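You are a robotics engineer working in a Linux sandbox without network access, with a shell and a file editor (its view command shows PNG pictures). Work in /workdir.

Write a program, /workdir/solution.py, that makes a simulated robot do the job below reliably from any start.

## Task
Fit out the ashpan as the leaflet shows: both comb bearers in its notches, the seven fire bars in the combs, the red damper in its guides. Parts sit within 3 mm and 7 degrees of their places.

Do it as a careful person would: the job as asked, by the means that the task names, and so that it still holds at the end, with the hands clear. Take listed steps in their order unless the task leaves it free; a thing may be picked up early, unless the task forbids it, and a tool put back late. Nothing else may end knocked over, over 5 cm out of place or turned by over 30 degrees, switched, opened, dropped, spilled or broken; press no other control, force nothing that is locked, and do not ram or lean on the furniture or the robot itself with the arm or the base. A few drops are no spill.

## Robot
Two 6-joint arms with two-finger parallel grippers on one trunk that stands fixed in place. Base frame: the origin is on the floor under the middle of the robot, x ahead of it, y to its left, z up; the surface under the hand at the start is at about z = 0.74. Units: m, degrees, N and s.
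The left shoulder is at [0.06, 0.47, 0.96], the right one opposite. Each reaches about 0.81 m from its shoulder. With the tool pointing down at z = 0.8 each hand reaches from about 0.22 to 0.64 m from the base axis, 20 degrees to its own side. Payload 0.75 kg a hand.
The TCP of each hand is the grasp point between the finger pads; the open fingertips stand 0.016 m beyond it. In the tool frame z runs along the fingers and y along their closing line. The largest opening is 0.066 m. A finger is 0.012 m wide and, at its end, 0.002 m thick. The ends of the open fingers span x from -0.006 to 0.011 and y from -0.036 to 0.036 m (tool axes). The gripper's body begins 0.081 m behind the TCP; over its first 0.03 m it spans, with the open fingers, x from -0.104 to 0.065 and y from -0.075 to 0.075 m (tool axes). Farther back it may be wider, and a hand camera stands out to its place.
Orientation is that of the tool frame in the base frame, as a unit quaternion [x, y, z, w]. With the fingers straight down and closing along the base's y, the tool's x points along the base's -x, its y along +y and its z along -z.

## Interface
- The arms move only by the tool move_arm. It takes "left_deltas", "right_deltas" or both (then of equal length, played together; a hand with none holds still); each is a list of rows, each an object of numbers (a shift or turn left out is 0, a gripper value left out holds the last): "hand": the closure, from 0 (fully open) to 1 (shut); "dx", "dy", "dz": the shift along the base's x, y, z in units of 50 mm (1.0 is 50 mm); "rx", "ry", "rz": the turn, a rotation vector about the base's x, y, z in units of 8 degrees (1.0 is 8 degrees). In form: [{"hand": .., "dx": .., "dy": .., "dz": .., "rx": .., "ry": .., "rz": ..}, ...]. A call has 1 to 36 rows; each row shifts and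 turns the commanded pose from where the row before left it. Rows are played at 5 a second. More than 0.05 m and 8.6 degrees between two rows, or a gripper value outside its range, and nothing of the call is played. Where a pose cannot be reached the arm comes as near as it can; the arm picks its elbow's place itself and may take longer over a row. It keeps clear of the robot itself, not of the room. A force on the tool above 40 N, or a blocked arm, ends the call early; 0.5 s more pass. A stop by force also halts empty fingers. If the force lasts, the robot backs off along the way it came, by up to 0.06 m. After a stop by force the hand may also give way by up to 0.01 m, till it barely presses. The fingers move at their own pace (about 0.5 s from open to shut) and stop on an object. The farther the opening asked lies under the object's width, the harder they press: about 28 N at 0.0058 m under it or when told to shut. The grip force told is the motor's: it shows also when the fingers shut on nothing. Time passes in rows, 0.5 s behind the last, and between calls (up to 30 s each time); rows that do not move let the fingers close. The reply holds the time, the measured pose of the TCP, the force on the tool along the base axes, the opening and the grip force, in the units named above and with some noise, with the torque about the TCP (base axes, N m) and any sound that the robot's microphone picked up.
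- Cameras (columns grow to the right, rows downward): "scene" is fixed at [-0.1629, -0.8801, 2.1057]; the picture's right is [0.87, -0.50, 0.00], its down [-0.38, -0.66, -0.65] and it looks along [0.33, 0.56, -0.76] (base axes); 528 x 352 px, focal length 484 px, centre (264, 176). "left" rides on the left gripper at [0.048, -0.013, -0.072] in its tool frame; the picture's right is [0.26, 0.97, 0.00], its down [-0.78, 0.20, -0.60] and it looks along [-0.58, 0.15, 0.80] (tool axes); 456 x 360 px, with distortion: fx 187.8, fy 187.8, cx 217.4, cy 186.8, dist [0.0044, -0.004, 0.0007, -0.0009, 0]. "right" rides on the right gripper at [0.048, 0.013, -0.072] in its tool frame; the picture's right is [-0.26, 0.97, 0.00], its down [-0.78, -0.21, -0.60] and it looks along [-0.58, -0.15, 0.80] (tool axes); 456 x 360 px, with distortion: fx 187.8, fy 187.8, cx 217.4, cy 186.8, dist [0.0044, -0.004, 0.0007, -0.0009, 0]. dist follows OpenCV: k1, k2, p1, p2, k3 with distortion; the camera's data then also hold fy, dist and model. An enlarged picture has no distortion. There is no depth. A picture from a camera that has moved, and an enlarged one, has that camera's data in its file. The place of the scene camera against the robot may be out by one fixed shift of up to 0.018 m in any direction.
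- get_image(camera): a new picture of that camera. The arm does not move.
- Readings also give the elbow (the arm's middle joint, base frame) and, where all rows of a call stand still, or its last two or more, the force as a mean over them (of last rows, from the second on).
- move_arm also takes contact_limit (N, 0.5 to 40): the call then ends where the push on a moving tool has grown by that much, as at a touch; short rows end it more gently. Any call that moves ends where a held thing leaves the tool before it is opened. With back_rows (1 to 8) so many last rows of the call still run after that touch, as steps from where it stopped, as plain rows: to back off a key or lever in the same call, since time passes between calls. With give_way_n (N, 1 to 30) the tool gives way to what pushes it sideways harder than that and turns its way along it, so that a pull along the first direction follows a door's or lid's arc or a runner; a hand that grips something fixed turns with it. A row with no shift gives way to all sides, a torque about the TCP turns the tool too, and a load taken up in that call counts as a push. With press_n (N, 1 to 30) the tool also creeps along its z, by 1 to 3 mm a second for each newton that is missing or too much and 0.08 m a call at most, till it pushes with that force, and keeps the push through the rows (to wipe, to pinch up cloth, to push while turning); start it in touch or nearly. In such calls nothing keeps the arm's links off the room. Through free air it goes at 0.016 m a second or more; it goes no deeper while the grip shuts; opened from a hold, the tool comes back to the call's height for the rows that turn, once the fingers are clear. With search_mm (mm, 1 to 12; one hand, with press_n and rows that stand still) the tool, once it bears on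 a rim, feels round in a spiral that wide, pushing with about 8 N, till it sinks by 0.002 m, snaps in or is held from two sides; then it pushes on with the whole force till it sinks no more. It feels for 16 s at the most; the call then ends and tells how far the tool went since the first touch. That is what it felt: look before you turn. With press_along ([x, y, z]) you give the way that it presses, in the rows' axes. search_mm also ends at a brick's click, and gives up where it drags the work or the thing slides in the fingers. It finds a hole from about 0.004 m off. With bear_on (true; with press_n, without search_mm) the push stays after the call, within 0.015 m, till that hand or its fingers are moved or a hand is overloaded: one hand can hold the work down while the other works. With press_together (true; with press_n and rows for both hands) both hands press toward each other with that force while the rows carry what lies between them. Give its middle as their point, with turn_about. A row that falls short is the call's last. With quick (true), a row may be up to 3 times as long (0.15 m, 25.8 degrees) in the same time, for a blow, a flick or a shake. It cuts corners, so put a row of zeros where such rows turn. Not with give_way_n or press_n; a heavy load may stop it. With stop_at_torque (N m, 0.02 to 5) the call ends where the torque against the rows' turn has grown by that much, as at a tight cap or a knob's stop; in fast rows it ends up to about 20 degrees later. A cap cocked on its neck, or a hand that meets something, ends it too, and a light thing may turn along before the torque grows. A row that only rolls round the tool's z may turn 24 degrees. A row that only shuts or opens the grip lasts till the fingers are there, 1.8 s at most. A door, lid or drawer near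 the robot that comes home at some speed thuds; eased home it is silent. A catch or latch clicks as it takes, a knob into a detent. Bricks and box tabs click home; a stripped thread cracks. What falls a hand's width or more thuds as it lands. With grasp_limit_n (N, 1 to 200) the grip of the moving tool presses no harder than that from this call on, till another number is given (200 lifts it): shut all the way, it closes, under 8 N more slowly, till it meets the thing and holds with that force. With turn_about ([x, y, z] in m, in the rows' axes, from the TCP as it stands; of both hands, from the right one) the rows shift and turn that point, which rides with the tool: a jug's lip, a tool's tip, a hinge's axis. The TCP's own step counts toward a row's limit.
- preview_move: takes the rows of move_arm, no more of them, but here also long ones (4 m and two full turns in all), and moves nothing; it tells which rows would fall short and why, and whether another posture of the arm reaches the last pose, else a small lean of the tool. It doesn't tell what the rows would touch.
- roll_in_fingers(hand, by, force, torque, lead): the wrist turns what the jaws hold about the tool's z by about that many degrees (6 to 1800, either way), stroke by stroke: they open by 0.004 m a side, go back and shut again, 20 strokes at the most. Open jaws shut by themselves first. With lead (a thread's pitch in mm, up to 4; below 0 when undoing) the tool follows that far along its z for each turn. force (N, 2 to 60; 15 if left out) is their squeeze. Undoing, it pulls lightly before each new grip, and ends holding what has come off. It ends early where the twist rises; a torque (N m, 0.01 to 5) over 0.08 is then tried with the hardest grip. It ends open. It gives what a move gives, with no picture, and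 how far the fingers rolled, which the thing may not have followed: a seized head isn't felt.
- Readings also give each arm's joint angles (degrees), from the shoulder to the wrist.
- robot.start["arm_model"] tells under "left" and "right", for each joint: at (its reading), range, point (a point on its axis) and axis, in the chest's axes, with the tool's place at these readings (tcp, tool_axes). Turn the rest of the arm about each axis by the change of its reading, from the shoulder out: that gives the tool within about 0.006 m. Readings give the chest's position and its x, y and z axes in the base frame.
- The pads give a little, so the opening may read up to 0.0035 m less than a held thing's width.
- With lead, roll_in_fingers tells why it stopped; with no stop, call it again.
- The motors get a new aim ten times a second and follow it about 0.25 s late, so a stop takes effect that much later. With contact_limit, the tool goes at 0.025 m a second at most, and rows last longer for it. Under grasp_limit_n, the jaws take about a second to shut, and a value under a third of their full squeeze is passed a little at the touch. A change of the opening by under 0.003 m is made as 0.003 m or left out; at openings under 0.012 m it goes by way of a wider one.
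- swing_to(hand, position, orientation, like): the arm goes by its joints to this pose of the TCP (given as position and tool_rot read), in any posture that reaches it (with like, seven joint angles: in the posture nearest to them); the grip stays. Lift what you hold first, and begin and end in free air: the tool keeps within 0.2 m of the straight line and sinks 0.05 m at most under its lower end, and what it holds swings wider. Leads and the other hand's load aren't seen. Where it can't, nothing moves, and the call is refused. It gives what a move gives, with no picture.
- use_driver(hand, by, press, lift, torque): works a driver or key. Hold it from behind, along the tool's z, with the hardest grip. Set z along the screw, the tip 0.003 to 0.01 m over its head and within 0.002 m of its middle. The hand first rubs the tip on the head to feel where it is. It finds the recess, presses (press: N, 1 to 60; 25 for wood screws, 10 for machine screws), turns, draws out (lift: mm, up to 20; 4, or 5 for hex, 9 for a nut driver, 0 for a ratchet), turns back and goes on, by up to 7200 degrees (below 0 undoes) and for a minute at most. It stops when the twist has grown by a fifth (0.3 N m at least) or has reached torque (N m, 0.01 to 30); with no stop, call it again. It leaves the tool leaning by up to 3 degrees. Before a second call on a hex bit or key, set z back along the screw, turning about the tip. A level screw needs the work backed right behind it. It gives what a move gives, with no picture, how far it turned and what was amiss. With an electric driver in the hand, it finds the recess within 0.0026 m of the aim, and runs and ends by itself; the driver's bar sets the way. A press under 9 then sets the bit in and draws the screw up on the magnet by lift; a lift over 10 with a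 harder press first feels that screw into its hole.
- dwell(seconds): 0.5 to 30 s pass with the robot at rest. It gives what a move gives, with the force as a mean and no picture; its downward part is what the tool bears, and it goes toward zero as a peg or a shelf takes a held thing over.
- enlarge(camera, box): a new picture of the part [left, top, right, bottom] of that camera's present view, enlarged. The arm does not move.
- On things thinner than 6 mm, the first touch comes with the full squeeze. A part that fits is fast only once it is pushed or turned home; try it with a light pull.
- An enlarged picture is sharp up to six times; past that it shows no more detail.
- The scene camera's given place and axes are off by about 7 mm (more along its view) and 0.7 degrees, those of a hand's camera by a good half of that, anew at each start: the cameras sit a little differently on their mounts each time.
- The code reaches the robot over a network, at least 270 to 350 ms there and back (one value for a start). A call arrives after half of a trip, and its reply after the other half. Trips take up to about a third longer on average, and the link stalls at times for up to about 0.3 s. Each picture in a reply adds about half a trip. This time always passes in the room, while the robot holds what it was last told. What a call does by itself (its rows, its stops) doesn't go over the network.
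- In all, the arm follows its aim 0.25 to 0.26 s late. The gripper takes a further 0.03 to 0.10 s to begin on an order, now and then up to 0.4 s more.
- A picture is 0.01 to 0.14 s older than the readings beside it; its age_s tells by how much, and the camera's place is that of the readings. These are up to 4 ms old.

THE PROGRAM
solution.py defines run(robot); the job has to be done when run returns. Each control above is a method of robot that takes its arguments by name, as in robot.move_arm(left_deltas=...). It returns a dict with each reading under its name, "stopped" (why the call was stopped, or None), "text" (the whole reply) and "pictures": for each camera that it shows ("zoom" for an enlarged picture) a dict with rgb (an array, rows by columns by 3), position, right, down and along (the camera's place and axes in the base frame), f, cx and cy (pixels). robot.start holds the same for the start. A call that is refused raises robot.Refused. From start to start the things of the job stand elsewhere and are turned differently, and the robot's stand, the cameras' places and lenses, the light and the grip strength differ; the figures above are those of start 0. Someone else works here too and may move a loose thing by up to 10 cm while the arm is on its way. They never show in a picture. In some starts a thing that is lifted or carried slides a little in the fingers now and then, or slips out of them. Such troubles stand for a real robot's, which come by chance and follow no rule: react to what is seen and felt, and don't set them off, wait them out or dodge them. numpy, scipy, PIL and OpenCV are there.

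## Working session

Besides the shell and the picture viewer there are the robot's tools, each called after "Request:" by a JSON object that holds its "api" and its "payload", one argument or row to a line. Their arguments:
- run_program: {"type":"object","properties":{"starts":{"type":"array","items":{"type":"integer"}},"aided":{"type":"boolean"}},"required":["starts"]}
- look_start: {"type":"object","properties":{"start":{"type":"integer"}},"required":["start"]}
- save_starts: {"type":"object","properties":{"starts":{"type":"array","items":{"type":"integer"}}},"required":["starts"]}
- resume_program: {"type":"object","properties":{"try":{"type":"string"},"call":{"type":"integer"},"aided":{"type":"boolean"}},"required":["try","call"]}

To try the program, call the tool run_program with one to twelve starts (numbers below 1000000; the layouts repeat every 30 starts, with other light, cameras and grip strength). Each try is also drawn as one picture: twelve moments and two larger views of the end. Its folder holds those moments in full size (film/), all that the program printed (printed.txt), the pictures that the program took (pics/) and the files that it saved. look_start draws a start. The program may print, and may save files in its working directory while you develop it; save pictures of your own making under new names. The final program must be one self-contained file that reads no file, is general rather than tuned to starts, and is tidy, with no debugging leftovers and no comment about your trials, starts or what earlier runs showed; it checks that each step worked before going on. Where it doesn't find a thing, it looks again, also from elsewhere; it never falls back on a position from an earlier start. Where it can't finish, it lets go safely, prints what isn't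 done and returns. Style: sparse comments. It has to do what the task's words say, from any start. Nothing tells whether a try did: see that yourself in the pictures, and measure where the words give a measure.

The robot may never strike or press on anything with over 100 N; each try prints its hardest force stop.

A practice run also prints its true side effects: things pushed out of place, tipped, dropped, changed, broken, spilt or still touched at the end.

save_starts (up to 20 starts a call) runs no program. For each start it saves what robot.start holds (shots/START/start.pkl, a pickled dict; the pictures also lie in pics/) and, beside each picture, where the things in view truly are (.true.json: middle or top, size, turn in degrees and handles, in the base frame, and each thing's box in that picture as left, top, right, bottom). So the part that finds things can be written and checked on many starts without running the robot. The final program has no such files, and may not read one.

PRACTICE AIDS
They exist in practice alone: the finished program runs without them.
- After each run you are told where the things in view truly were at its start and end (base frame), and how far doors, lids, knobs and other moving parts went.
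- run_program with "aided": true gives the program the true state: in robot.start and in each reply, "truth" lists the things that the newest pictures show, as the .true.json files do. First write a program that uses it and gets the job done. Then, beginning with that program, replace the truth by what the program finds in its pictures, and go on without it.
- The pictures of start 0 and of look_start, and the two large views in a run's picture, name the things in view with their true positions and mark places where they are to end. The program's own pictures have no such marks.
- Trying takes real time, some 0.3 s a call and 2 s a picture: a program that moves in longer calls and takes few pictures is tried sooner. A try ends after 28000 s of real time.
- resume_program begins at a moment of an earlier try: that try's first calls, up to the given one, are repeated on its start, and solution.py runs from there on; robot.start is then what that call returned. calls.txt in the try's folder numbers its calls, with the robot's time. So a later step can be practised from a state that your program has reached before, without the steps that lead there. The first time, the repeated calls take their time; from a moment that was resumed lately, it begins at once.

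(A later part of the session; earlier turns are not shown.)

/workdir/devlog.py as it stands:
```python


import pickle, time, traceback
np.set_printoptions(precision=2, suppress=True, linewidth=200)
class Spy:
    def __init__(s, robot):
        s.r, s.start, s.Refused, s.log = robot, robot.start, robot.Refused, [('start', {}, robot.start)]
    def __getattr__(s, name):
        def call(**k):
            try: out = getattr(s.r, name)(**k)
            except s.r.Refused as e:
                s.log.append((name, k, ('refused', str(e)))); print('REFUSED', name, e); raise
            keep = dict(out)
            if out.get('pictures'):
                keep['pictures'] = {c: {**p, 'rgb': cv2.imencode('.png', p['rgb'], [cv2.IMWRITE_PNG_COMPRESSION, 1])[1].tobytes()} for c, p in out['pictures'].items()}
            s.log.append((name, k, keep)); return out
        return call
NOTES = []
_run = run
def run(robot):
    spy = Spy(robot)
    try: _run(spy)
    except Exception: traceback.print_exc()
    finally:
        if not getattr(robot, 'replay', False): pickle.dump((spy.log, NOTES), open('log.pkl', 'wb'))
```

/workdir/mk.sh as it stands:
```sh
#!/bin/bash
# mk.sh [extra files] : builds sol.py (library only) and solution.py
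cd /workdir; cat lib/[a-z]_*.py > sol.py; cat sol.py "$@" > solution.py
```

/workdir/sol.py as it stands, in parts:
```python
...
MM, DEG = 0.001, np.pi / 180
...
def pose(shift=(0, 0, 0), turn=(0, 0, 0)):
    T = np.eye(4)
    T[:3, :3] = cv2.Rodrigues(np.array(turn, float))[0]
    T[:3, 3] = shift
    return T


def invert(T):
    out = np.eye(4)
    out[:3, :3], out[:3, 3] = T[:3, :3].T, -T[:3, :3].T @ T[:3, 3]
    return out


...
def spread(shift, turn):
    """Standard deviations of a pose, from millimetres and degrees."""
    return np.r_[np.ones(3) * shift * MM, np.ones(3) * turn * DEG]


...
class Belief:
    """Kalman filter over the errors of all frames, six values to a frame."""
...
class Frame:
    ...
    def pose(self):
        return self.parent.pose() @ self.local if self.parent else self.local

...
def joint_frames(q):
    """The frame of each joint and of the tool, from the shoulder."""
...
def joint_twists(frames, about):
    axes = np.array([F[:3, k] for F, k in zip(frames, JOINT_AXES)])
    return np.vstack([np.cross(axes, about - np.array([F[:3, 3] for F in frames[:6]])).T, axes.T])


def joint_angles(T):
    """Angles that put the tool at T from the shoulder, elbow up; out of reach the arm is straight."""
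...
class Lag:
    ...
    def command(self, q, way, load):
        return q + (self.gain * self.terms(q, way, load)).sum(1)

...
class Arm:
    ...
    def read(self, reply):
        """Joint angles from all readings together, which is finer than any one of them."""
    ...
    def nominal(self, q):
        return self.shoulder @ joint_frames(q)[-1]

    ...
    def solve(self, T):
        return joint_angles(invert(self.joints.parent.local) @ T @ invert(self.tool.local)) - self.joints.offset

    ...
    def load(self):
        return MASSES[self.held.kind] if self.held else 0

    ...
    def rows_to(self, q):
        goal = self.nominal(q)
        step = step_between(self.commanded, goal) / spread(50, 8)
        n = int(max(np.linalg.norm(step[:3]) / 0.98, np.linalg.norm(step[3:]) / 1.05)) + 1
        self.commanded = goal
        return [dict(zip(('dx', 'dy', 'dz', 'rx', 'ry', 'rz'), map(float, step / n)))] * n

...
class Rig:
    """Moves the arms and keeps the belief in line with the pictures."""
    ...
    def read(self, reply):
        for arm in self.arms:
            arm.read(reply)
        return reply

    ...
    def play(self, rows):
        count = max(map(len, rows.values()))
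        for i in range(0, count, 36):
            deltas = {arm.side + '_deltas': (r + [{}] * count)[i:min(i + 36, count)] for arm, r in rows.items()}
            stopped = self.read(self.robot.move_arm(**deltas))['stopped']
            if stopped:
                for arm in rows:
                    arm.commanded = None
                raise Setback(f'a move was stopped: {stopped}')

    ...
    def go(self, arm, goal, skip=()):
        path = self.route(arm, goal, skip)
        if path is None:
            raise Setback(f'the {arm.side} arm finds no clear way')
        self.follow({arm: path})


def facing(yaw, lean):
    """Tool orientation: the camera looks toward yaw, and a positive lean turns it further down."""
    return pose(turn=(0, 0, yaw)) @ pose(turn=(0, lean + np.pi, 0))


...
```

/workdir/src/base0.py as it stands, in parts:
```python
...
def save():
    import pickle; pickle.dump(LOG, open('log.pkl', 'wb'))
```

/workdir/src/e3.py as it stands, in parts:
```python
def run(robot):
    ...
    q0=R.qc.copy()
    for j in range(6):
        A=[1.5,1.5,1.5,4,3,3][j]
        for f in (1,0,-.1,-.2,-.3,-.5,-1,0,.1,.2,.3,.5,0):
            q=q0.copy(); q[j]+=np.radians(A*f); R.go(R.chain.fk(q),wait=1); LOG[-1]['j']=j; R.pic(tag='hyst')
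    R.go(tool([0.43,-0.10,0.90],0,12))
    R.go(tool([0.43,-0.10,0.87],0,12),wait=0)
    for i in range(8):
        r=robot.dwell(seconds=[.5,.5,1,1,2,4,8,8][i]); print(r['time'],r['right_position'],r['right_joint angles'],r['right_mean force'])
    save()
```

```bash
cd /workdir && cat runs/011_start0/printed.txt | cut -c1-200 | head -80; ls src; cat src/e4.py | head -80
```

```text
l [ 40.58 -14.73  23.8    0.08 -15.25  50.42] [ 1.  -1.   1.   0.5 -1.   1. ] err [ 0.07 -0.23  0.05  0.06 -0.07  0.05] [-0.08  0.67  1.15]
POSE [  56.7    42.35   61.13  -23.12   64.09 -115.37] True
r [  14.89   29.37  -26.71  -23.12  -16.53 -156.96] [ 1.  1. -1. -1. -1. -1.] err [-0.04  0.07  0.14 -0.05  0.13  0.01] [-0.12 -1.3  -1.52]
r [ 0.04 -0.07 -0.14  0.05 -0.13 -0.01] [ 1.  -0.9 -1.   1.  -1.  -0.3] err [ 0.25  0.06 -0.49 -0.17 -0.23  0.1 ] [-0.08  3.87  2.62]
r [-0.25 -0.06  0.49  0.17  0.23 -0.1 ] [-1.  -0.8  1.   1.   1.  -1. ] err [-0.09  0.06  0.19  0.33  0.17 -0.15] [-0.88 -1.45 -2.21]
r [ 0.09  1.89  2.13 -1.23 -4.08  2.08] [ 0.7  1.   1.  -1.  -1.   1. ] err [ 0.01  0.19 -0.23 -0.14  0.08  0.26] [ 0.57  0.27 -0.53]
r [-0.01 -0.19  0.23  0.14 -0.08 -0.26] [-0.3 -1.   1.   1.  -1.  -1. ] err [ 0.02 -0.01  0.09  0.13 -0.1  -0.04] [-0.57  0.23 -0.52]
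r [-0.02  0.76  0.51 -0.46 -1.13  0.68] [-0.2  1.   1.  -1.  -1.   1. ] err [ 0.    0.07  0.06  0.16  0.2  -0.2 ] [-0.89 -0.77 -1.31]
r [-0.   -0.07 -0.06 -0.16 -0.2   0.2 ] [-0.1 -0.9 -1.  -1.  -1.   1. ] err [-0.01  0.03 -0.13 -0.02 -0.38  0.02] [0.96 1.59 0.75]
r [ 0.01  0.77  0.65 -0.32 -0.82  0.62] [ 0.2  1.   1.  -1.  -1.   1. ] err [ 0.01 -0.28  0.4  -0.21 -0.19  0.44] [-0.14 -0.7   0.92]
r [-0.01  0.28 -0.4   0.21  0.19 -0.44] [-0.4  1.  -1.   1.   1.  -1. ] err [ 0.02  0.06 -0.03  0.    0.53  0.19] [-0.79 -1.53 -0.73]
r [-0.02 -3.55 -3.41  1.56  5.81 -3.4 ] [-0.1 -1.  -1.   1.   1.  -1. ] err [-0.02  0.18 -0.26 -0.05 -0.01  0.08] [ 0.78  0.63 -0.19]
r [ 0.02  2.52  3.19 -1.18 -5.14  2.49] [ 0.1  1.   1.  -1.  -1.   1. ] err [ 0.02  0.02 -0.22  0.17 -0.01 -0.31] [0.   1.22 0.85]
r [-0.02 -0.02  0.22 -0.17  0.01  0.31] [-0.5 -0.3  1.  -1.   0.5  1. ] err [ 0.01  0.01 -0.01  0.14  0.31 -0.11] [-0.77 -0.75 -0.37]
r [-0.01  1.2   0.76 -0.64 -2.08  1.07] [-0.1  1.   1.  -1.  -1.   1. ] err [ 0.01  0.36 -0.56  0.04  0.19 -0.17] [ 0.75  1.2  -0.62]
creep [-0.   -0.03  0.02  0.03  0.08 -0.01] [-0.15 -0.23  0.17]
r [-0.01 -4.23 -3.13  1.67  6.66 -3.35] [-0. -1. -1.  1.  1. -1.] err [-0.03 -0.03  0.48 -0.17 -0.55  0.36] [ 0.25 -0.4  -1.99]
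POSE [  43.91   17.33  102.77  -21.22   49.79 -113.73] True
r [-12.77 -24.99  41.17   2.08 -13.76   1.27] [-1. -1.  1.  1. -1.  1.] err [ 0.04 -0.34  0.17  0.17 -0.21  0.16] [-0.57  0.74  1.73]
r [-0.04  0.34 -0.17 -0.17  0.21 -0.16] [-1.  1. -1. -1.  1. -1.] err [-0.29  0.12  0.12  0.14  0.08 -0.78] [ 0.29 -2.46 -1.7 ]
r [ 0.29 -0.12 -0.12 -0.14 -0.08  0.78] [ 1. -1. -1. -1. -1.  1.] err [ 0.04  0.01  0.02 -0.26 -0.13 -0.25] [0.48 0.2  0.13]
r [-0.04  3.02  1.91 -1.45 -4.47  2.77] [-0.3  1.   1.  -1.  -1.   1. ] err [ 0.07  0.06  0.06 -0.37  0.18  0.52] [-0.24 -0.88 -0.53]
r [-0.07 -0.06 -0.06  0.37 -0.18 -0.52] [-1.  -0.8 -1.   1.  -1.  -1. ] err [ 0.09  0.01 -0.04  0.26  0.07 -0.19] [-0.9   0.87 -0.1 ]
r [-0.09  1.09  0.56 -0.91 -1.56  1.1 ] [-1.  1.  1. -1. -1.  1.] err [ 0.08  0.02 -0.19 -0.29  0.06  0.11] [0.95 0.81 1.01]
r [-0.08 -0.02  0.19  0.29 -0.06 -0.11] [-1.  -0.2  1.   1.  -1.  -1. ] err [ 0.06 -0.01  0.21  0.22  0.19  0.  ] [-1.96 -0.86 -1.17]
r [-0.06  1.15  0.25 -0.91 -1.65  0.95] [-0.8  1.   1.  -1.  -1.   1. ] err [ 0.04  0.02  0.02  0.01  0.04 -0.17] [-0.38  0.01 -0.28]
r [-0.04 -0.02 -0.02 -0.01 -0.04  0.17] [-1.  -0.3 -0.4 -0.2 -1.   1. ] err [-0.12 -0.   -0.24  0.1  -0.07 -0.07] [1.61 0.61 1.1 ]
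r [ 0.12 -5.27 -2.67  2.96  7.61 -4.33] [ 0.6 -1.  -1.   1.   1.  -1. ] err [ 0.09 -0.01 -0.    0.02 -0.22  0.03] [-0.03  1.25  0.18]
r [-0.09  4.14  2.45 -2.38 -5.86  3.41] [-0.5  1.   1.  -1.  -1.   1. ] err [ 0.01 -0.11  0.12  0.13  0.01  0.02] [-0.75 -0.23  0.14]
r [-0.01  0.11 -0.12 -0.13 -0.01 -0.02] [-0.3  1.  -1.  -1.  -0.5 -0.6] err [ 0.01 -0.    0.06  0.19  0.1  -0.11] [-0.86 -0.25 -0.46]
r [-0.01  1.73  0.61 -1.25 -2.29  1.55] [-0.1  1.   1.  -1.  -1.   1. ] err [ 0.02 -0.05 -0.09 -0.17  0.34  0.13] [ 0.2  -0.65  0.79]
creep [ 0.    0.01 -0.11  0.03  0.1   0.02] [0.3  0.26 0.41]
r [-0.02 -5.82 -2.91  3.57  7.84 -5.04] [-0.2 -1.  -1.   1.   1.  -1. ] err [-0.03 -0.07  0.07  0.14  0.09 -0.08] [-0.54 -0.52 -0.01]
POSE [ 47.4   35.24  75.67  26.54  49.23 123.41] True
r [  3.53  17.98 -27.17  47.62  -0.64 237.22] [ 1.   1.  -1.   1.  -0.8  1. ] err [ 0.19 -0.1  -0.13 -0.67 -0.08  0.3 ] [0.18 0.5  1.1 ]
r [-0.19  0.1   0.13  0.67  0.08 -0.3 ] [-1.  1.  1.  1.  1. -1.] err [-0.2   0.08  0.08 -0.05 -0.15 -0.03] [ 1.82 -1.41 -1.21]
r [ 0.2  -0.08 -0.08  0.05  0.15  0.03] [ 1.  -1.  -1.   1.   1.   0.9] err [-0.18  0.09 -0.29 -0.06 -0.17 -0.22] [2.92 0.08 1.02]
r [ 0.18  2.33  2.11  1.86 -3.6  -2.44] [ 1.  1.  1.  1. -1. -1.] err [-0.05 -0.05 -0.12  0.05 -0.08 -0.15] [1.11 0.43 1.36]
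r [ 0.05  0.05  0.12 -0.05  0.08  0.15] [ 1.   0.6  1.  -1.   1.   1. ] err [-0.04 -0.01 -0.03 -0.36  0.38  0.16] [-0.19 -1.42 -0.48]
r [ 0.04  0.9   0.49  1.02 -1.57 -1.08] [ 0.7  1.   1.   1.  -1.  -1. ] err [-0.01  0.02 -0.12 -0.08 -0.33 -0.03] [1.56 0.71 0.66]
r [ 0.01 -0.02  0.12  0.08  0.33  0.03] [ 0.2 -0.3  1.   1.   1.   0.9] err [-0.02 -0.01  0.32  0.2   0.18  0.  ] [-1.75 -1.24 -1.71]
r [ 0.02  0.94  0.08  0.48 -1.33 -0.95] [ 0.3  1.   0.9  1.  -1.  -1. ] err [ 0.01  0.12 -0.07 -0.19 -0.02  0.21] [ 0.28 -0.17 -0.97]
r [-0.01 -0.12  0.07  0.19  0.02 -0.21] [-0.3 -1.   1.   1.   0.7 -1. ] err [ 0.   -0.    0.11  0.24 -0.35  0.13] [ 0.39  0.52 -0.06]
r [-0.   -4.24 -2.79 -3.37  6.46  4.39] [-0. -1. -1. -1.  1.  1.] err [-0.04  0.09  0.17  0.14 -0.09 -0.2 ] [-0.21 -0.54 -1.69]
r [ 0.04  3.22  2.12  2.32 -4.86 -3.37] [ 0.2  1.   1.   1.  -1.  -1. ] err [ 0.07 -0.02 -0.38  0.    0.36  0.08] [-0.23  1.42  2.22]
r [-0.07  0.02  0.38 -0.   -0.36 -0.08] [-1.   0.3  1.  -0.2 -1.  -1. ] err [ 0.06 -0.02 -0.09 -0.12  0.29 -0.1 ] [-0.88  0.07  0.36]
r [-0.06  1.43  0.65  1.15 -2.01 -1.32] [-0.6  1.   1.   1.  -1.  -1. ] err [ 0.05 -0.11 -0.14 -0.   -0.1  -0.08] [0.54 1.2  2.01]
creep [-0.01 -0.02  0.06  0.   -0.02 -0.01] [-0.04 -0.23 -0.1 ]
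r [-0.04 -4.59 -2.77 -3.48  6.8   5.08] [-0.4 -1.  -1.  -1.   1.   1. ] err [-0.    0.06 -0.22 -0.31 -0.29  0.22] [1.99 0.6  0.71]
POSE [51.9  27.21 84.14 -0.   68.64 51.9 ] True
r [  4.5   -8.09   8.69 -26.23  19.7  -71.73] [ 1. -1.  1. -1.  1. -1.] err [ 0.11 -0.01  0.26  0.12 -0.   -0.08] [-1.9  -0.31 -1.21]
r [-0.11  0.01 -0.26 -0.12  0.    0.08] [-1.   0.1 -1.  -1.   0.1  1. ] err [ 0.1  -0.    0.23  0.   -0.28 -0.17] [-0.81  0.31 -1.09]
r [-0.1   0.   -0.23 -0.    0.28  0.17] [-1.   0.1 -1.  -0.2  1.   1. ] err [ 0.09 -0.02  0.09 -0.24  0.01  0.13] [-0.27 -0.44 -0.32]
r [-0.09  2.36  2.15  0.24 -4.6  -0.13] [-0.6  1.   1.   1.  -1.  -1. ] err [-0.02 -0.07  0.12 -0.42 -0.14  0.12] [ 1.1  -0.96  0.  ]
r [ 0.02  0.07 -0.12  0.42  0.14 -0.12] [ 0.5  0.9 -1.   1.   1.  -1. ] err [-0.01  0.05 -0.03 -0.19  0.02 -0.08] [ 0.54 -0.43 -0.33]
r [ 0.01  0.81  0.64  0.19 -1.5   0.08] [ 0.2  1.   1.   1.  -1.   1. ] err [-0.   -0.08  0.2   0.12 -0.26 -0.19] [-0.35  0.15 -0.26]
r [ 0.    0.08 -0.2  -0.12  0.26  0.19] [ 0.  1. -1. -1.  1.  1.] err [-0.01 -0.01  0.13 -0.09 -0.13  0.12] [ 0.11 -0.46 -0.5 ]
r [ 0.01  0.92  0.41  0.09 -1.33 -0.12] [ 0.1  1.   1.   1.  -1.  -1. ] err [-0.02  0.11 -0.23  0.19  0.11  0.  ] [0.13 0.88 0.13]
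r [ 0.02 -0.11  0.23 -0.19 -0.11 -0.  ] [ 0.4 -1.   1.  -1.  -1.  -0.2] err [-0.01 -0.04 -0.1  -0.24  0.02 -0.11] [ 1.02 -0.01  0.79]
r [ 0.01 -4.09 -3.3   0.24  7.51  0.11] [ 0.  -1.  -1.   1.   1.   0.8] err [-0.05 -0.12  0.31 -0.1  -0.37 -0.07] [ 0.43 -0.6  -0.53]
r [ 0.05  3.33  2.55  0.1  -5.7   0.07] [ 0.2  1.   1.   0.9 -1.   0.4] err [-0.05 -0.13  0.23  0.2  -0.02 -0.22] [-0.85 -0.71 -0.03]
r [ 0.05  0.13 -0.23 -0.2   0.02  0.22] [ 1.   1.  -1.  -1.   0.6  1. ] err [-0.01  0.06 -0.1  -0.02 -0.05 -0.21] [ 0.56  0.43 -0.02]
r [ 0.01  1.32  0.9   0.02 -2.13  0.21] [ 0.1  1.   1.   0.3 -1.   1. ] err [-0.   -0.05  0.05 -0.11  0.05  0.12] [ 0.09 -0.5   0.23]
creep [-0.   -0.04  0.02 -0.01 -0.09  0.  ] [0.17 0.19 0.25]
r [ 0.01 -4.5  -3.72  0.12  8.29 -0.13] [ 0. -1. -1.  1.  1. -1.] err [-0.03 -0.1   0.21 -0.   -0.19  0.13] [ 0.03 -0.42 -0.19]
base0.py
e2.py
e3.py
e4.py
kin.py
def run(robot):
    L, R = Arm(robot, 'left'), Arm(robot, 'right')
    LOG.append(dict(kind='start', start=robot.start))
    def swing(a,T,like=None):
        k={} if like is None else dict(like=[float(x) for x in np.insert(np.degrees(like),2,0)])
        r=robot.swing_to(hand=a.side,position=T[:3,3].tolist(),orientation=Rot.from_matrix(T[:3,:3]).as_quat().tolist(),**k)
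        a.read(r); a.cmd=T.copy(); a.qc=a.chain.ik(T,a.q)[0]
        print('swing',r['time'],r['stopped'],np.degrees(a.q).round(1),np.degrees(a.qc-a.q).round(2),((T-a.T)[:3,3]*1e3).round(1))
    def centre(a):
        q0=a.qc.copy(); rows=[]
        for f in (1,1,-.8,-.8,.65,.65,-.55,-.55,.45,.45,-.35,-.35,.2,.2,0):
            rows+=a.rows(a.chain.fk(q0+np.radians(f*np.array([.9,1.8,1,.7,.7,.7]))))
        a.play(rows); LOG[-1]['centred']=True
        print(a.side[0],np.degrees(a.q).round(),np.degrees(a.qc-a.q).round(2),((a.cmd-a.T)[:3,3]*1e3).round(1),a.r[a.side+'_contact_force'])
    swing(R,tool([0.30,-0.40,1.0],0)); centre(R)
    swing(L,tool([0.42,0.1,0.92],0)); centre(L)
    p=robot.start['pictures']['scene']
    def zoom_at(P,half):
        d=np.array(P)-p['position']; z=d@p['along']
        u,v=p['cx']+p['f']*(d@p['right'])/z, p['cy']+p['f']*(d@p['down'])/z; r=half*p['f']/z
        pic(robot,'scene',[max(0,u-1.5*r),max(0,v-r),u+1.5*r,v+r],'ext',None); LOG[-1]['T']=L.T.copy(); LOG[-1]['gap']=L.r['left_finger_gap']
    for yaw,pitch,roll,h in ((0,0,-36,.82),(-90,-36,0,.82),(90,36,0,.82),(90,36,0,0)):
        T=tool([0.42,0.1,0.90],yaw,pitch,roll); T=pose(rotm([np.radians(36),0,0])@tool([0,0,0],yaw)[:3,:3],[.42,.14,.88])
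        q,ok=L.chain.ik(T,np.radians([45,40,50,0,100,45+yaw])); print(ok,np.degrees(q).round())
        if ok:
            L.go(T); L.play([{'hand':h}]); zoom_at(T[:3,3]-0.08*T[:3,2],0.13); zoom_at(T[:3,3]-0.02*T[:3,2],0.05)
    swing(L,tool([0.33,0.35,1.0],0)); centre(L)
    rng=np.random.default_rng(1)
    for a,s in((R,-1),):
      n=0
      while n<22:
        T=tool([rng.uniform(.3,.5),s*rng.uniform(0,.3),rng.uniform(.86,.93)],rng.uniform(-180,180),rng.uniform(-35,15))
        az=np.degrees(np.arctan2(T[1,3]+.47,T[0,3]-.06)); yw=np.degrees(np.arctan2(-T[1,0],-T[0,0]))
        q,ok=a.chain.ik(T,np.radians([az,30,80,0,60,(az-yw+180)%360-180]))
        if not ok or q[2]<.4 or q[4]<.35 or abs(q[5])>2.9 or abs(q[3])>1.5: continue
        n+=1; q0=a.qc.copy(); k=int(np.degrees(np.abs(q-q0).max())/5)+2; rows=[]
        for t in np.linspace(0,1,k+1)[1:]:
            F=a.chain.fk(q0+t*(q-q0)); F[2,3]=max(F[2,3],.86); rows+=a.rows(F)
        a.play(rows); centre(a); a.pic(tag='cal')
    save()
```

```bash
cd /workdir && cat > an3.py <<'EOF'
from sol import *
import pickle,sys
import matplotlib; matplotlib.use('Agg')
import matplotlib.pyplot as plt
log,N=pickle.load(open(sys.argv[1],'rb'))
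start=log[0][2]
b=Belief(); arm=Arm(b,start,'right')
cmd=None; rowsout=[]
for name,k,r in log[1:]:
    if name=='swing_to' and k['hand']=='right':
        cmd=pose(k['position'],Rotation.from_quat(k['orientation']).as_rotvec())
    hist=[]
    if name=='move_arm' and 'right_deltas' in k:
        for d in k['right_deltas']:
            v=np.array([d.get(x,0) for x in ('dx','dy','dz','rx','ry','rz')])*spread(50,8)
            cmd=cmd.copy(); cmd[:3,3]+=v[:3]; cmd[:3,:3]=pose(turn=v[3:])[:3,:3]@cmd[:3,:3]
            hist.append(joint_angles(invert(arm.shoulder)@cmd))
    if name in('move_arm','dwell') and cmd is not None and 'right_position' in r:
        q0=arm.joints.q.copy(); arm.read(r); q=arm.joints.q
        qc=joint_angles(invert(arm.shoulder)@cmd)
        fr=joint_frames(q); J=joint_twists(fr,fr[-1][:3,3])
        tau=J.T@np.r_[r['right_contact_force'],r['right_torque']]
        if len(hist)>2: rowsout.append(np.r_[q0,q,qc,hist[-2],tau,r['time'],len(hist)])
A=np.array(rowsout); np.save('an3.npy',A)
q0,q,qc,qh,tau=[A[:,6*i:6*i+6] for i in range(5)]
fig,ax=plt.subplots(3,6,figsize=(20,10))
for j in range(6):
    ax[0,j].scatter((qc-q)[:,j]/DEG,tau[:,j],c=np.arange(len(q))); ax[0,j].set_title('tau vs cmd-q J%d'%(j+1))
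    ax[1,j].scatter(np.arcsinh((q-q0)[:,j]/DEG*3),(qh-q)[:,j]/DEG,c=np.arange(len(q))); ax[1,j].set_title('hold-q vs asinh travel'); ax[1,j].grid()
    ax[2,j].scatter(q[:,j]/DEG,(qh-q)[:,j]/DEG,c=np.sign((q-q0)[:,j]))
plt.tight_layout(); plt.savefig('v/a.png',dpi=80)
EOF
python an3.py runs/011_start0/log.pkl; python -c "import matplotlib; print(matplotlib.__version__)"
```

```text
Traceback (most recent call last):
  File "/workdir/an3.py", line 3, in <module>
    import matplotlib; matplotlib.use('Agg')
    ^^^^^^^^^^^^^^^^^
ModuleNotFoundError: No module named 'matplotlib'
Traceback (most recent call last):
  File "<string>", line 1, in <module>
    import matplotlib; print(matplotlib.__version__)
    ^^^^^^^^^^^^^^^^^
ModuleNotFoundError: No module named 'matplotlib'
```

```bash
cd /workdir && cat > plot.py <<'EOF'
import cv2,numpy as np
def panel(x,y,c=None,title='',w=330,h=260,line=False):
    im=np.full((h,w,3),255,np.uint8); x=np.asarray(x,float); y=np.asarray(y,float)
    x0,x1,y0,y1=x.min(),x.max(),y.min(),y.max(); dx=(x1-x0)*.05+1e-9; dy=(y1-y0)*.05+1e-9; x0-=dx;x1+=dx;y0-=dy;y1+=dy
    X=lambda v:int(40+(v-x0)/(x1-x0)*(w-45)); Y=lambda v:int(h-20-(v-y0)/(y1-y0)*(h-40))
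    def ticks(a,b):
        s=10**np.floor(np.log10((b-a)/4)); s*=[m for m in (1,2,5,10) if (b-a)/(s*m)<=7][0]
        return np.arange(np.ceil(a/s),np.floor(b/s)+1)*s
    for t in ticks(x0,x1): cv2.line(im,(X(t),20),(X(t),h-20),(120,)*3 if abs(t)<1e-12 else (225,)*3); cv2.putText(im,'%g'%round(t,6),(X(t)-10,h-6),0,.35,(0,0,0))
    for t in ticks(y0,y1): cv2.line(im,(40,Y(t)),(w-5,Y(t)),(120,)*3 if abs(t)<1e-12 else (225,)*3); cv2.putText(im,'%g'%round(t,6),(2,Y(t)+4),0,.35,(0,0,0))
    if c is None: col=np.tile([200,0,0],(len(x),1))
    else:
        c=np.asarray(c,float); col=cv2.applyColorMap((255*(c-c.min())/(np.ptp(c)+1e-9)).astype(np.uint8)[:,None],cv2.COLORMAP_TURBO)[:,0]
    for i in range(len(x)):
        cv2.circle(im,(X(x[i]),Y(y[i])),2,tuple(map(int,col[i])),-1,cv2.LINE_AA)
        if line and i: cv2.line(im,(X(x[i-1]),Y(y[i-1])),(X(x[i]),Y(y[i])),tuple(map(int,col[i])),1,cv2.LINE_AA)
    cv2.putText(im,title,(40,13),0,.42,(0,0,0)); return im
def show(grid,path='v/a.png'): cv2.imwrite(path,np.vstack([np.hstack(r) for r in grid]))
EOF
python - <<'EOF'
s=open('/workdir/an3.py').read()
s=s.replace("import matplotlib; matplotlib.use('Agg')\nimport matplotlib.pyplot as plt\n","from plot import *\n")
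s=s[:s.index('fig,ax')]+'''n=np.arange(len(q))
show([[panel((qc-q)[:,j]/DEG,tau[:,j],n,'tau vs cmd-q J%d'%(j+1),w=280) for j in range(6)],
[panel(np.arcsinh((q-q0)[:,j]/DEG*3),(qh-q)[:,j]/DEG,n,'hold-q vs asinh travel',w=280) for j in range(6)],
[panel(q[:,j]/DEG,(qh-q)[:,j]/DEG,np.sign((q-q0)[:,j]),'hold-q vs q',w=280) for j in range(6)]])
'''
open('/workdir/an3.py','w').write(s)
EOF
cd /workdir; python an3.py runs/011_start0/log.pkl
```

```text
Traceback (most recent call last):
  File "/workdir/an3.py", line 4, in <module>
    log,N=pickle.load(open(sys.argv[1],'rb'))
                      ~~~~^^^^^^^^^^^^^^^^^^
FileNotFoundError: [Errno 2] No such file or directory: 'runs/011_start0/log.pkl'
```

View /workdir/v/a.png

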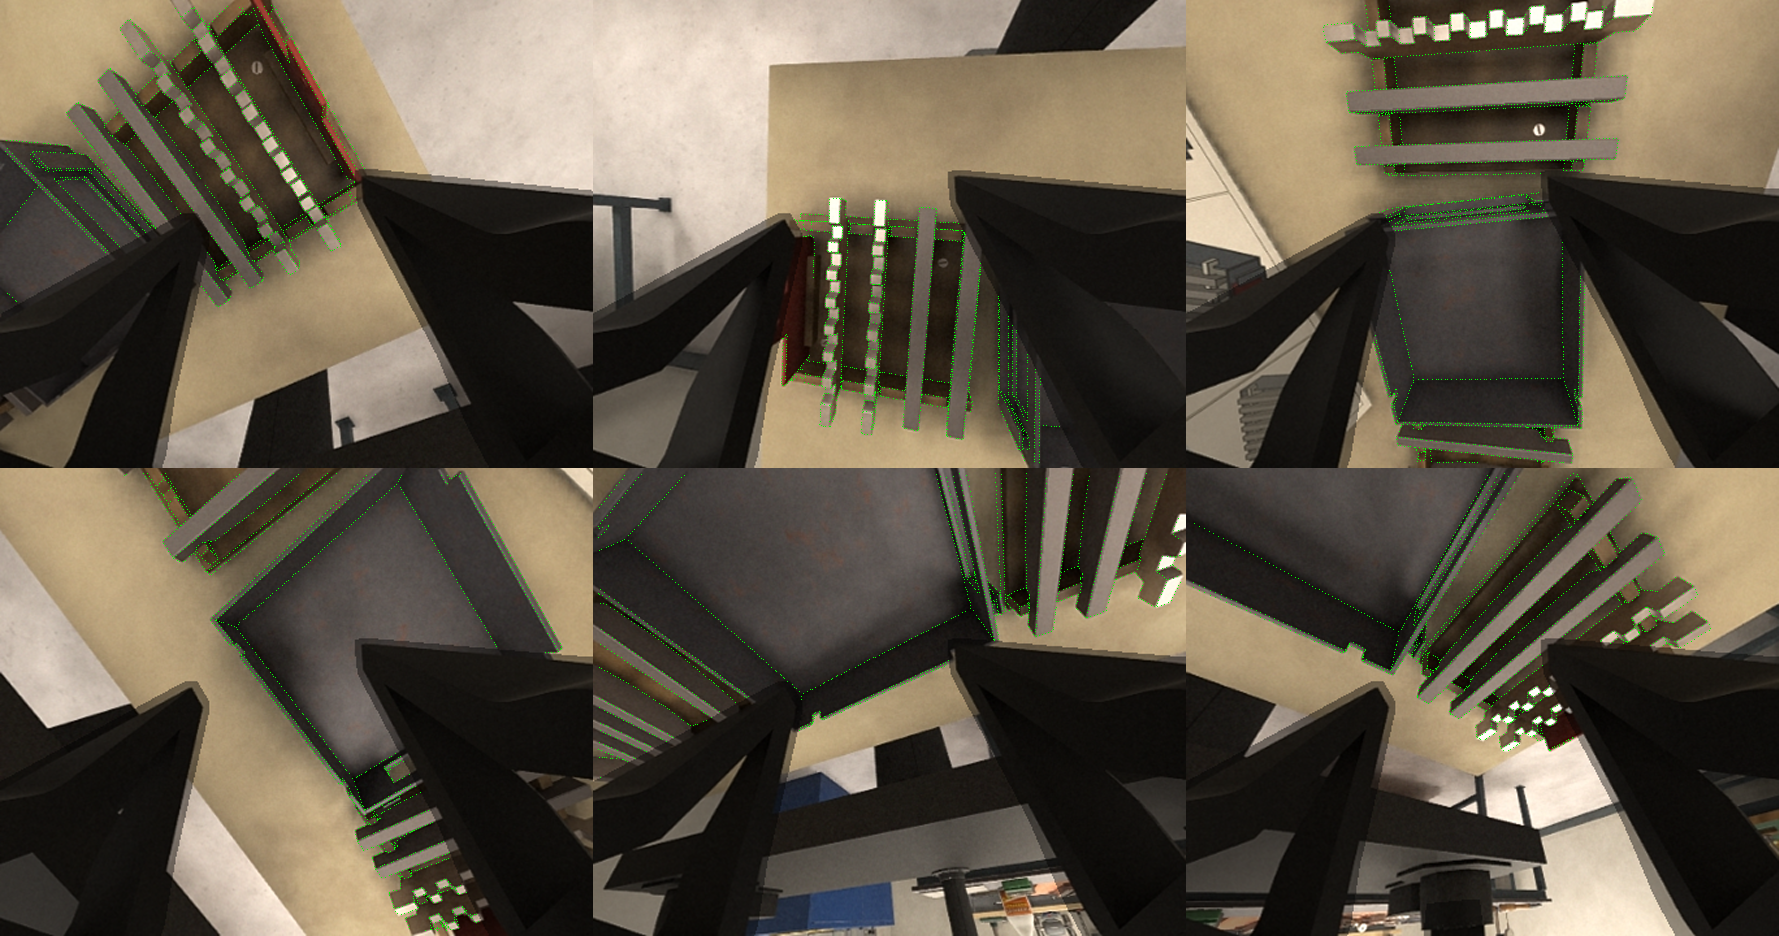

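```bash
cd /workdir && sed -i "s/if not getattr(robot, 'replay', False): pickle/if getattr(robot, 'replay', False) is not True: pickle/" devlog.py && cat > x_servo2.py <<'EOF'

def run(robot):
    rig=Rig(robot)
    L,R=rig.arms
    home=np.array([10,-5,105,0,75,0])*DEG
    rig.go(L,home*L.mirror)
    T=facing(170*DEG,20*DEG); T[:3,3]=(.42,-.1,.89); q=R.solve(T)
    rig.go(R,q)
    base=R.lag.command(q,np.zeros(6),0)
    def to(c,extra=1,tag=''):
        rig.play({R:R.rows_to(c)+[{}]*extra}); NOTES.append((tag,c.copy(),R.joints.q.copy()))
    s=np.array([1,1,1,1,1,1.])
    for k in list(range(0,21))+list(range(19,-21,-1))+list(range(-19,1)):
        to(base+k*.1*DEG*s,1,'stair')
    for i in range(8):
        to(base+2*DEG*s,2,'up'); to(base,2,'back')
    for i in range(6):
        rig.play({R:sum([R.rows_to(base+t*2*DEG*s) for t in np.linspace(0,1,11)[1:]],[])+[{}]}); NOTES.append(('slowup',base+2*DEG*s,R.joints.q.copy()))
        rig.play({R:sum([R.rows_to(base+t*2*DEG*s) for t in np.linspace(1,0,11)[1:]],[])+[{}]}); NOTES.append(('slowback',base,R.joints.q.copy()))
    for i in range(8): to(base,0,'rest')
EOF
./mk.sh x_servo2.py devlog.py
```

```text
(no output)
```

Request:
{"api": "run_program", "payload": {
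  "starts": [0]
}}

```text
start 0: the program ran to its end; ended at 176 s after 121 calls; force stops 0; side effects: none; picture: runs/012_start0/film.png
truly, at the start (base frame, m): ashpan middle [0.384, 0.011, 0.765], turned -97.0 degrees; comb bearer middle [0.395, -0.207, 0.775], turned 0.0 degrees; comb bearer middle [0.395, -0.24, 0.775], turned 0.0 degrees; fire bar middle [0.395, 0.263, 0.764], turned 0.0 degrees; fire bar middle [0.395, 0.23, 0.764], turned 0.0 degrees; fire bar middle [0.395, 0.197, 0.764], turned 0.0 degrees; fire bar middle [0.31, 0.365, 0.754], turned 143.0 degrees; fire bar middle [0.395, 0.131, 0.764], turned 0.0 degrees; fire bar middle [0.395, -0.141, 0.764], turned 0.0 degrees; fire bar middle [0.395, -0.174, 0.764], turned 0.0 degrees; damper slide middle [0.395, -0.273, 0.782], turned 0.0 degrees
truly, at the end (base frame, m): ashpan middle [0.384, 0.011, 0.765], turned -97.0 degrees; comb bearer middle [0.395, -0.207, 0.775], turned 0.0 degrees; comb bearer middle [0.395, -0.24, 0.775], turned 0.0 degrees; fire bar middle [0.395, 0.263, 0.764], turned 0.0 degrees; fire bar middle [0.395, 0.23, 0.764], turned 0.0 degrees; fire bar middle [0.395, 0.197, 0.764], turned 0.0 degrees; fire bar middle [0.31, 0.365, 0.754], turned 143.0 degrees; fire bar middle [0.395, 0.131, 0.764], turned 0.0 degrees; fire bar middle [0.395, -0.141, 0.764], turned 0.0 degrees; fire bar middle [0.395, -0.174, 0.764], turned 0.0 degrees; damper slide middle [0.395, -0.273, 0.782], turned 0.0 degrees; scrap tray middle [0.575, 0.57, 0.754], turned -90.0 degrees; firegrate leaflet middle [0.798, 0.029, 0.873], turned -79.0 degrees
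```

```bash
cd /workdir && cat > an4.py <<'EOF'
from sol import *
import pickle,sys
from plot import *
np.set_printoptions(precision=2,suppress=True,linewidth=200)
log,N=pickle.load(open(sys.argv[1],'rb'))
S=[n for n in N if n[0]=='stair']; c=np.array([n[1] for n in S])/DEG; q=np.array([n[2] for n in S])/DEG
c0=c[0]; n=np.arange(len(c))
P=[panel(c[:,j]-c0[j],q[:,j]-c0[j],n,'J%d'%(j+1),w=560,h=420,line=True) for j in range(6)]
show([P[:3],P[3:]])
for tag in ('up','back','slowup','slowback','rest'):
    print(tag); print(np.array([n[2]-n[1] for n in N if n[0]==tag])/DEG)
EOF
python an4.py runs/012_start0/log.pkl
```

```text
up
[[-0.08  0.42  0.25  0.   -0.21 -0.17]
 [-0.    0.61 -0.38 -0.11  0.43 -0.29]
 [-0.09  0.48 -0.13  0.    0.14 -0.17]
 [ 0.11  0.5  -0.04 -0.14  0.13 -0.09]
 [-0.03  0.45  0.08  0.03 -0.09 -0.18]
 [-0.16  0.59  0.11  0.07 -0.16 -0.28]
 [-0.08  0.69 -0.15 -0.3   0.01 -0.08]
 [-0.13  0.5   0.26 -0.12 -0.29 -0.2 ]]
back
[[ 0.24  1.97  0.81  0.2   0.35  0.51]
 [ 0.31  2.11  0.37  0.07  0.72  0.41]
 [ 0.24  1.94  0.79  0.2   0.4   0.5 ]
 [ 0.24  2.12  0.53  0.1   0.48  0.34]
 [ 0.2   2.17  0.57  0.18  0.43  0.42]
 [ 0.14  2.31  0.27  0.31  0.62  0.23]
 [-0.08  2.22  0.39  0.11  0.42 -0.07]
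 [ 0.17  2.17  0.48  0.09  0.41  0.28]]
slowup
[[-0.27  0.63  0.22  0.02  0.05 -0.28]
 [-0.35  0.55  0.09  0.1  -0.1  -0.59]
 [-0.25  0.59 -0.02  0.09  0.04 -0.29]
 [-0.29  0.5   0.05  0.09  0.   -0.2 ]
 [-0.13  0.64 -0.03 -0.12  0.23 -0.31]
 [-0.29  0.49  0.13  0.09 -0.07 -0.37]]
slowback
[[ 0.37  2.01  0.79  0.2   0.23  0.2 ]
 [ 0.36  2.02  0.83  0.23  0.09  0.24]
 [ 0.3   2.19  0.56  0.17  0.4   0.  ]
 [ 0.28  2.17  0.52  0.15  0.41  0.24]
 [ 0.31  2.06  0.75  0.27  0.43 -0.08]
 [ 0.36  2.11  0.76 -0.02  0.32  0.4 ]]
rest
[[ 0.36  2.1   0.71 -0.03  0.33  0.4 ]
 [ 0.34  2.08  0.68 -0.02  0.33  0.43]
 [ 0.33  2.08  0.58 -0.01  0.33  0.42]
 [ 0.33  2.04  0.58 -0.03  0.31  0.42]
 [ 0.33  2.01  0.59 -0.04  0.3   0.39]
 [ 0.32  2.02  0.52 -0.04  0.33  0.38]
 [ 0.3   1.98  0.5  -0.03  0.31  0.37]
 [ 0.3   1.97  0.47 -0.06  0.33  0.41]]
```

View /workdir/v/a.png

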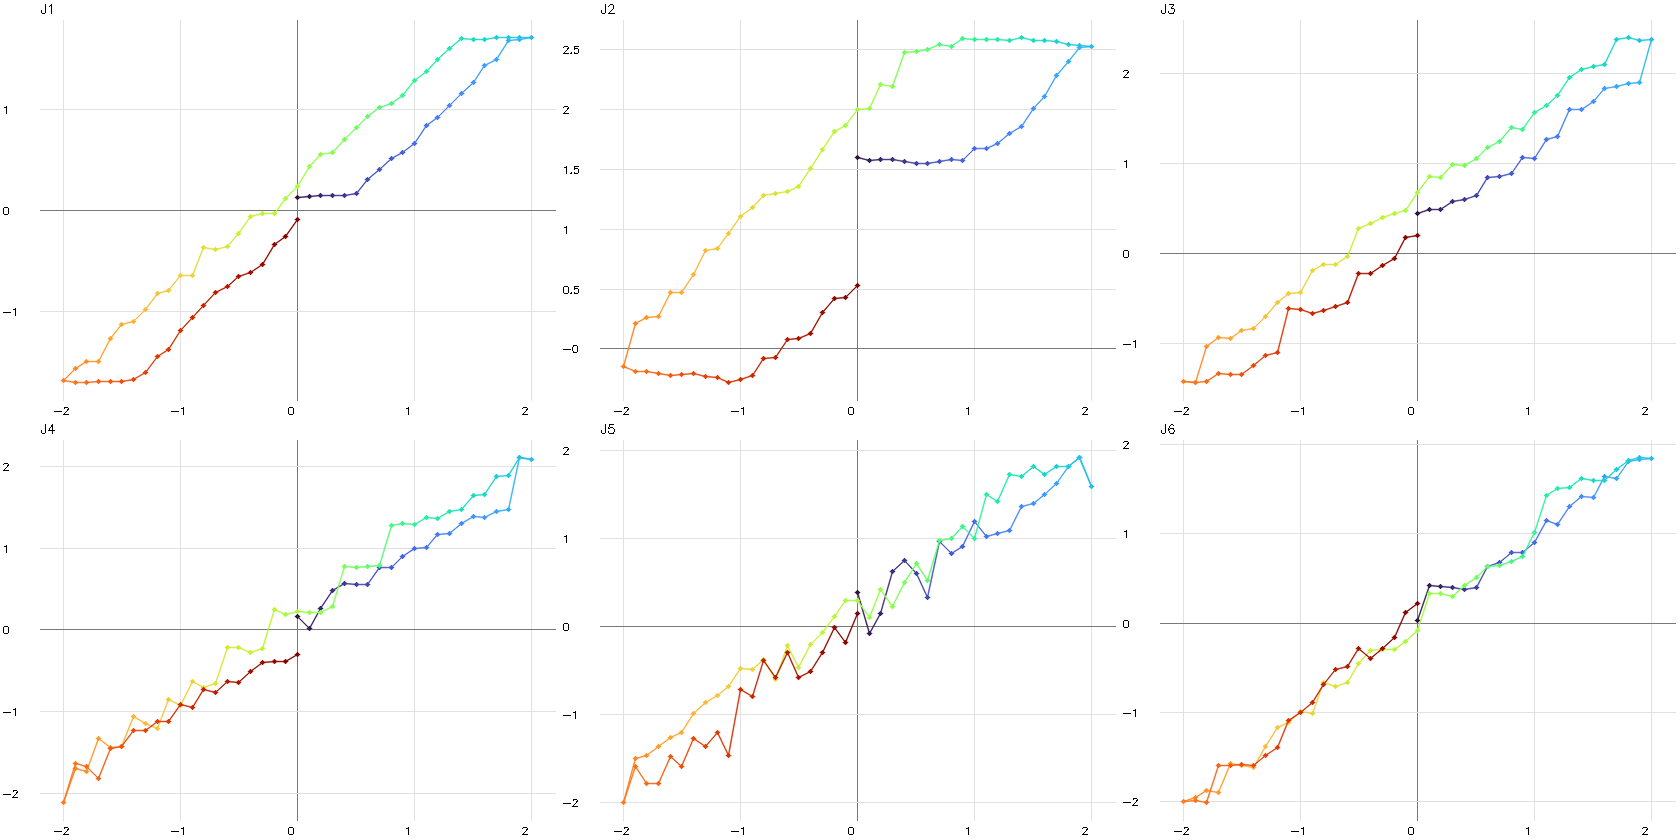

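```bash
cd /workdir && cat > an5.py <<'EOF'
from sol import *
import pickle,sys
from plot import *
np.set_printoptions(precision=2,suppress=True,linewidth=200)
log,N=pickle.load(open(sys.argv[1],'rb'))
arm=Arm(Belief(),log[0][2],'right')
R=[r for name,k,r in log[1:]][-len(N):]
tau=[]
for r in R:
    arm.read(r); fr=joint_frames(arm.joints.q); J=joint_twists(fr,fr[-1][:3,3]); tau.append(J.T@np.r_[r['right_contact_force'],r['right_torque']])
tau=np.array(tau); d=np.array([n[1]-n[2] for n in N])/DEG; n=np.arange(len(d))
P=[panel(d[:,j],tau[:,j],n,'J%d'%(j+1),w=560,h=420) for j in range(6)]
show([P[:3],P[3:]])
print(R[5]['text'])
print(tau[-8:])
EOF
python an5.py runs/012_start0/log.pkl
```

```text
time: 19.1
left_position: [0.4018, 0.4104, 1.0141]
left_tool_rot: [0.087, 0.995, -0.004, 0.046]
left_contact_force: [0.0, 0.4, -0.7]
left_torque: [-0.04, -0.06, 0.01]
left_finger_gap: 0.066
left_grasp_force: 0.1
left_joint angles: [9.9, -5.0, 0.0, 104.9, 0.0, 74.9, -0.1]
left_elbow: [0.092, 0.464, 1.2641]
right_position: [0.4167, -0.101, 0.8866]
right_tool_rot: [0.982, -0.089, 0.167, 0.019]
right_contact_force: [1.2, 1.9, 0.4]
right_torque: [-0.01, 0.0, 0.03]
right_finger_gap: 0.066
right_grasp_force: 0.1
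right_joint angles: [52.6, 30.5, 0.0, 81.8, -20.0, 60.7, -108.2]
right_elbow: [0.1829, -0.308, 1.1879]
right joints allow a turn about the tool's z of: [280.0, -60.0]
chest position: [0.0, 0.0002, 0.9599]
chest axes: [[1.0, 0.0, 0.0], [0.0, 1.0, 0.0], [0.0, 0.0, 1.0]]
[[-0.16  1.    0.66  0.12  0.11  0.05]
 [ 0.32  0.72  0.52  0.26  0.1   0.04]
 [-0.11  0.67  0.41  0.11  0.05  0.04]
 [ 0.33  1.    0.53  0.21 -0.04 -0.  ]
 [ 0.04  0.83  0.53  0.18  0.05  0.04]
 [ 0.06  1.08  0.36  0.14 -0.17  0.04]
 [ 0.34  0.23  0.06  0.16 -0.06  0.06]
 [ 0.49  0.78  0.24  0.23 -0.19  0.02]]
```

View /workdir/v/a.png

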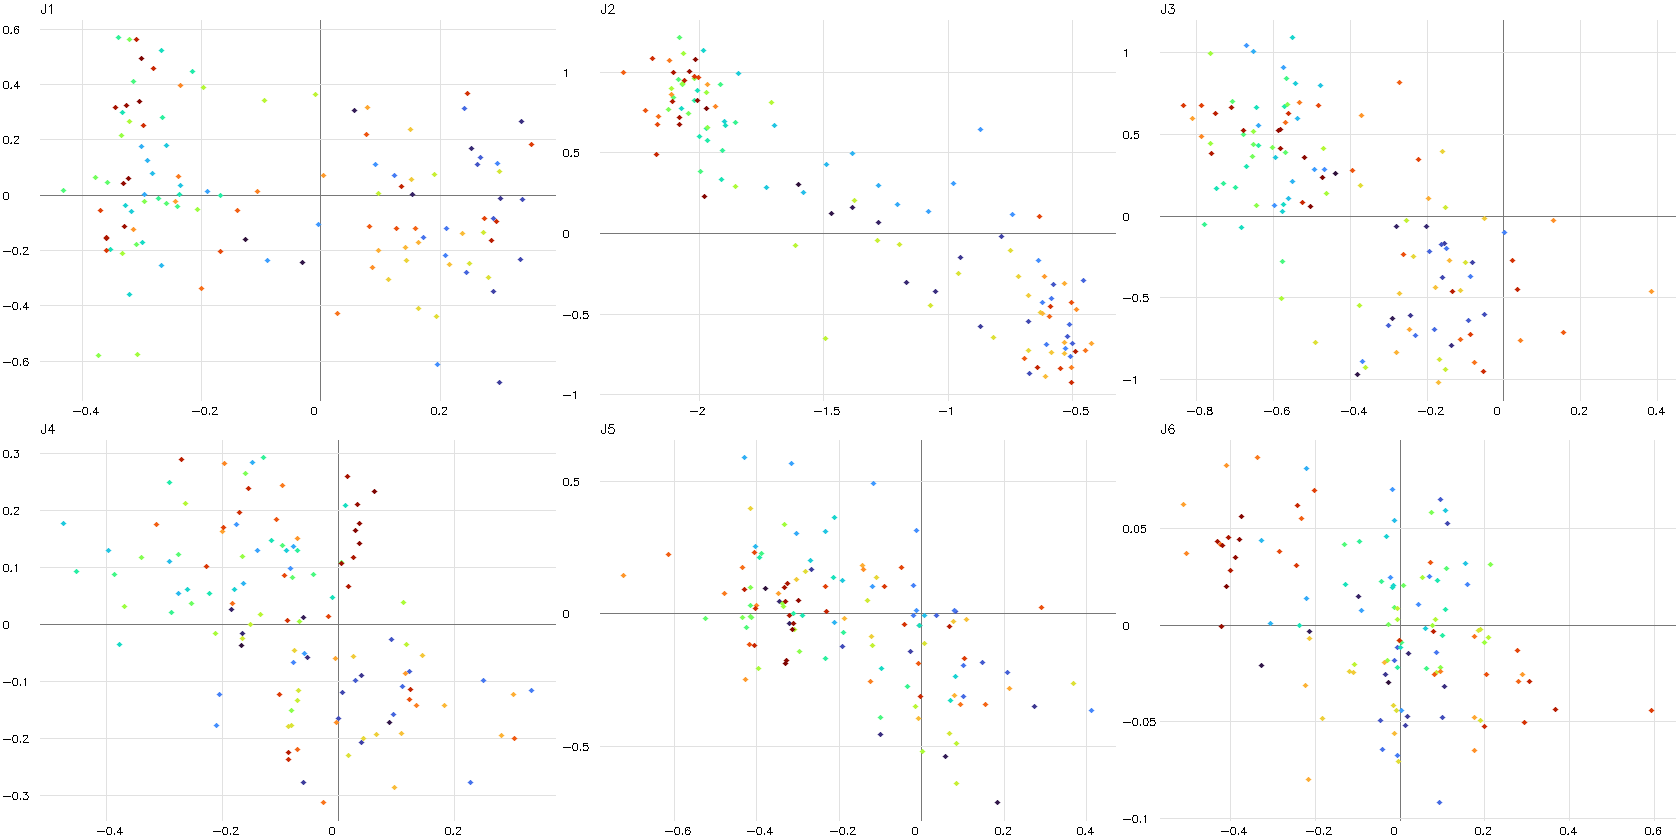

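```bash
cd /workdir && cat > x_servo3.py <<'EOF'

def run(robot):
    rig=Rig(robot)
    L,R=rig.arms
    home=np.array([10,-5,105,0,75,0])*DEG
    rig.go(L,home*L.mirror)
    T=facing(170*DEG,20*DEG); T[:3,3]=(.42,-.1,.87); q=R.solve(T)
    rig.go(R,q)
    base=R.lag.command(q,np.zeros(6),0)
    def note(tag,c): NOTES.append((tag,c.copy(),R.joints.q.copy(),rig.time))
    read=rig.read
    def rd(r): rig.time=r['time']; return read(r)
    rig.read=rd
    def swing(c,tag):
        T=R.nominal(c)
        rig.read(robot.swing_to(hand='right',position=T[:3,3].tolist(),orientation=Rotation.from_matrix(T[:3,:3]).as_quat().tolist(),like=np.insert(c*R.mirror/DEG,2,0).tolist()))
        R.commanded=T; note(tag,c)
    s=np.array([1,1,-1,1,1,1.])
    for i in range(6):
        swing(base+2*DEG*s,'swup'); swing(base,'swback')
    for size in (.002,.02,.1,.3,1):
        for i in range(6):
            rig.read(robot.move_arm(right_deltas=[{'dz':size/50*(-1)**i}])); note('tiny%g'%size,base)
    for i in range(6):
        rig.read(robot.move_arm(right_deltas=[{'rz':.02*(-1)**i}])); note('turn',base)
    for i in range(6):
        rig.read(robot.move_arm(right_deltas=[{'dz':.01*(-1)**k} for k in range(10)])); note('many',base)
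    for i in range(6):
        rig.read(robot.move_arm(right_deltas=[{'hand':.5+.2*(-1)**i}])); note('hand',base)
    for i in range(6):
        for c,tag in ((base+2*DEG*s,'clup'),(base,'clback')):
            rig.read(robot.move_arm(right_deltas=R.rows_to(c)+[{}],contact_limit=20)); note(tag,c)
EOF
./mk.sh x_servo3.py devlog.py
```

```text
(no output)
```

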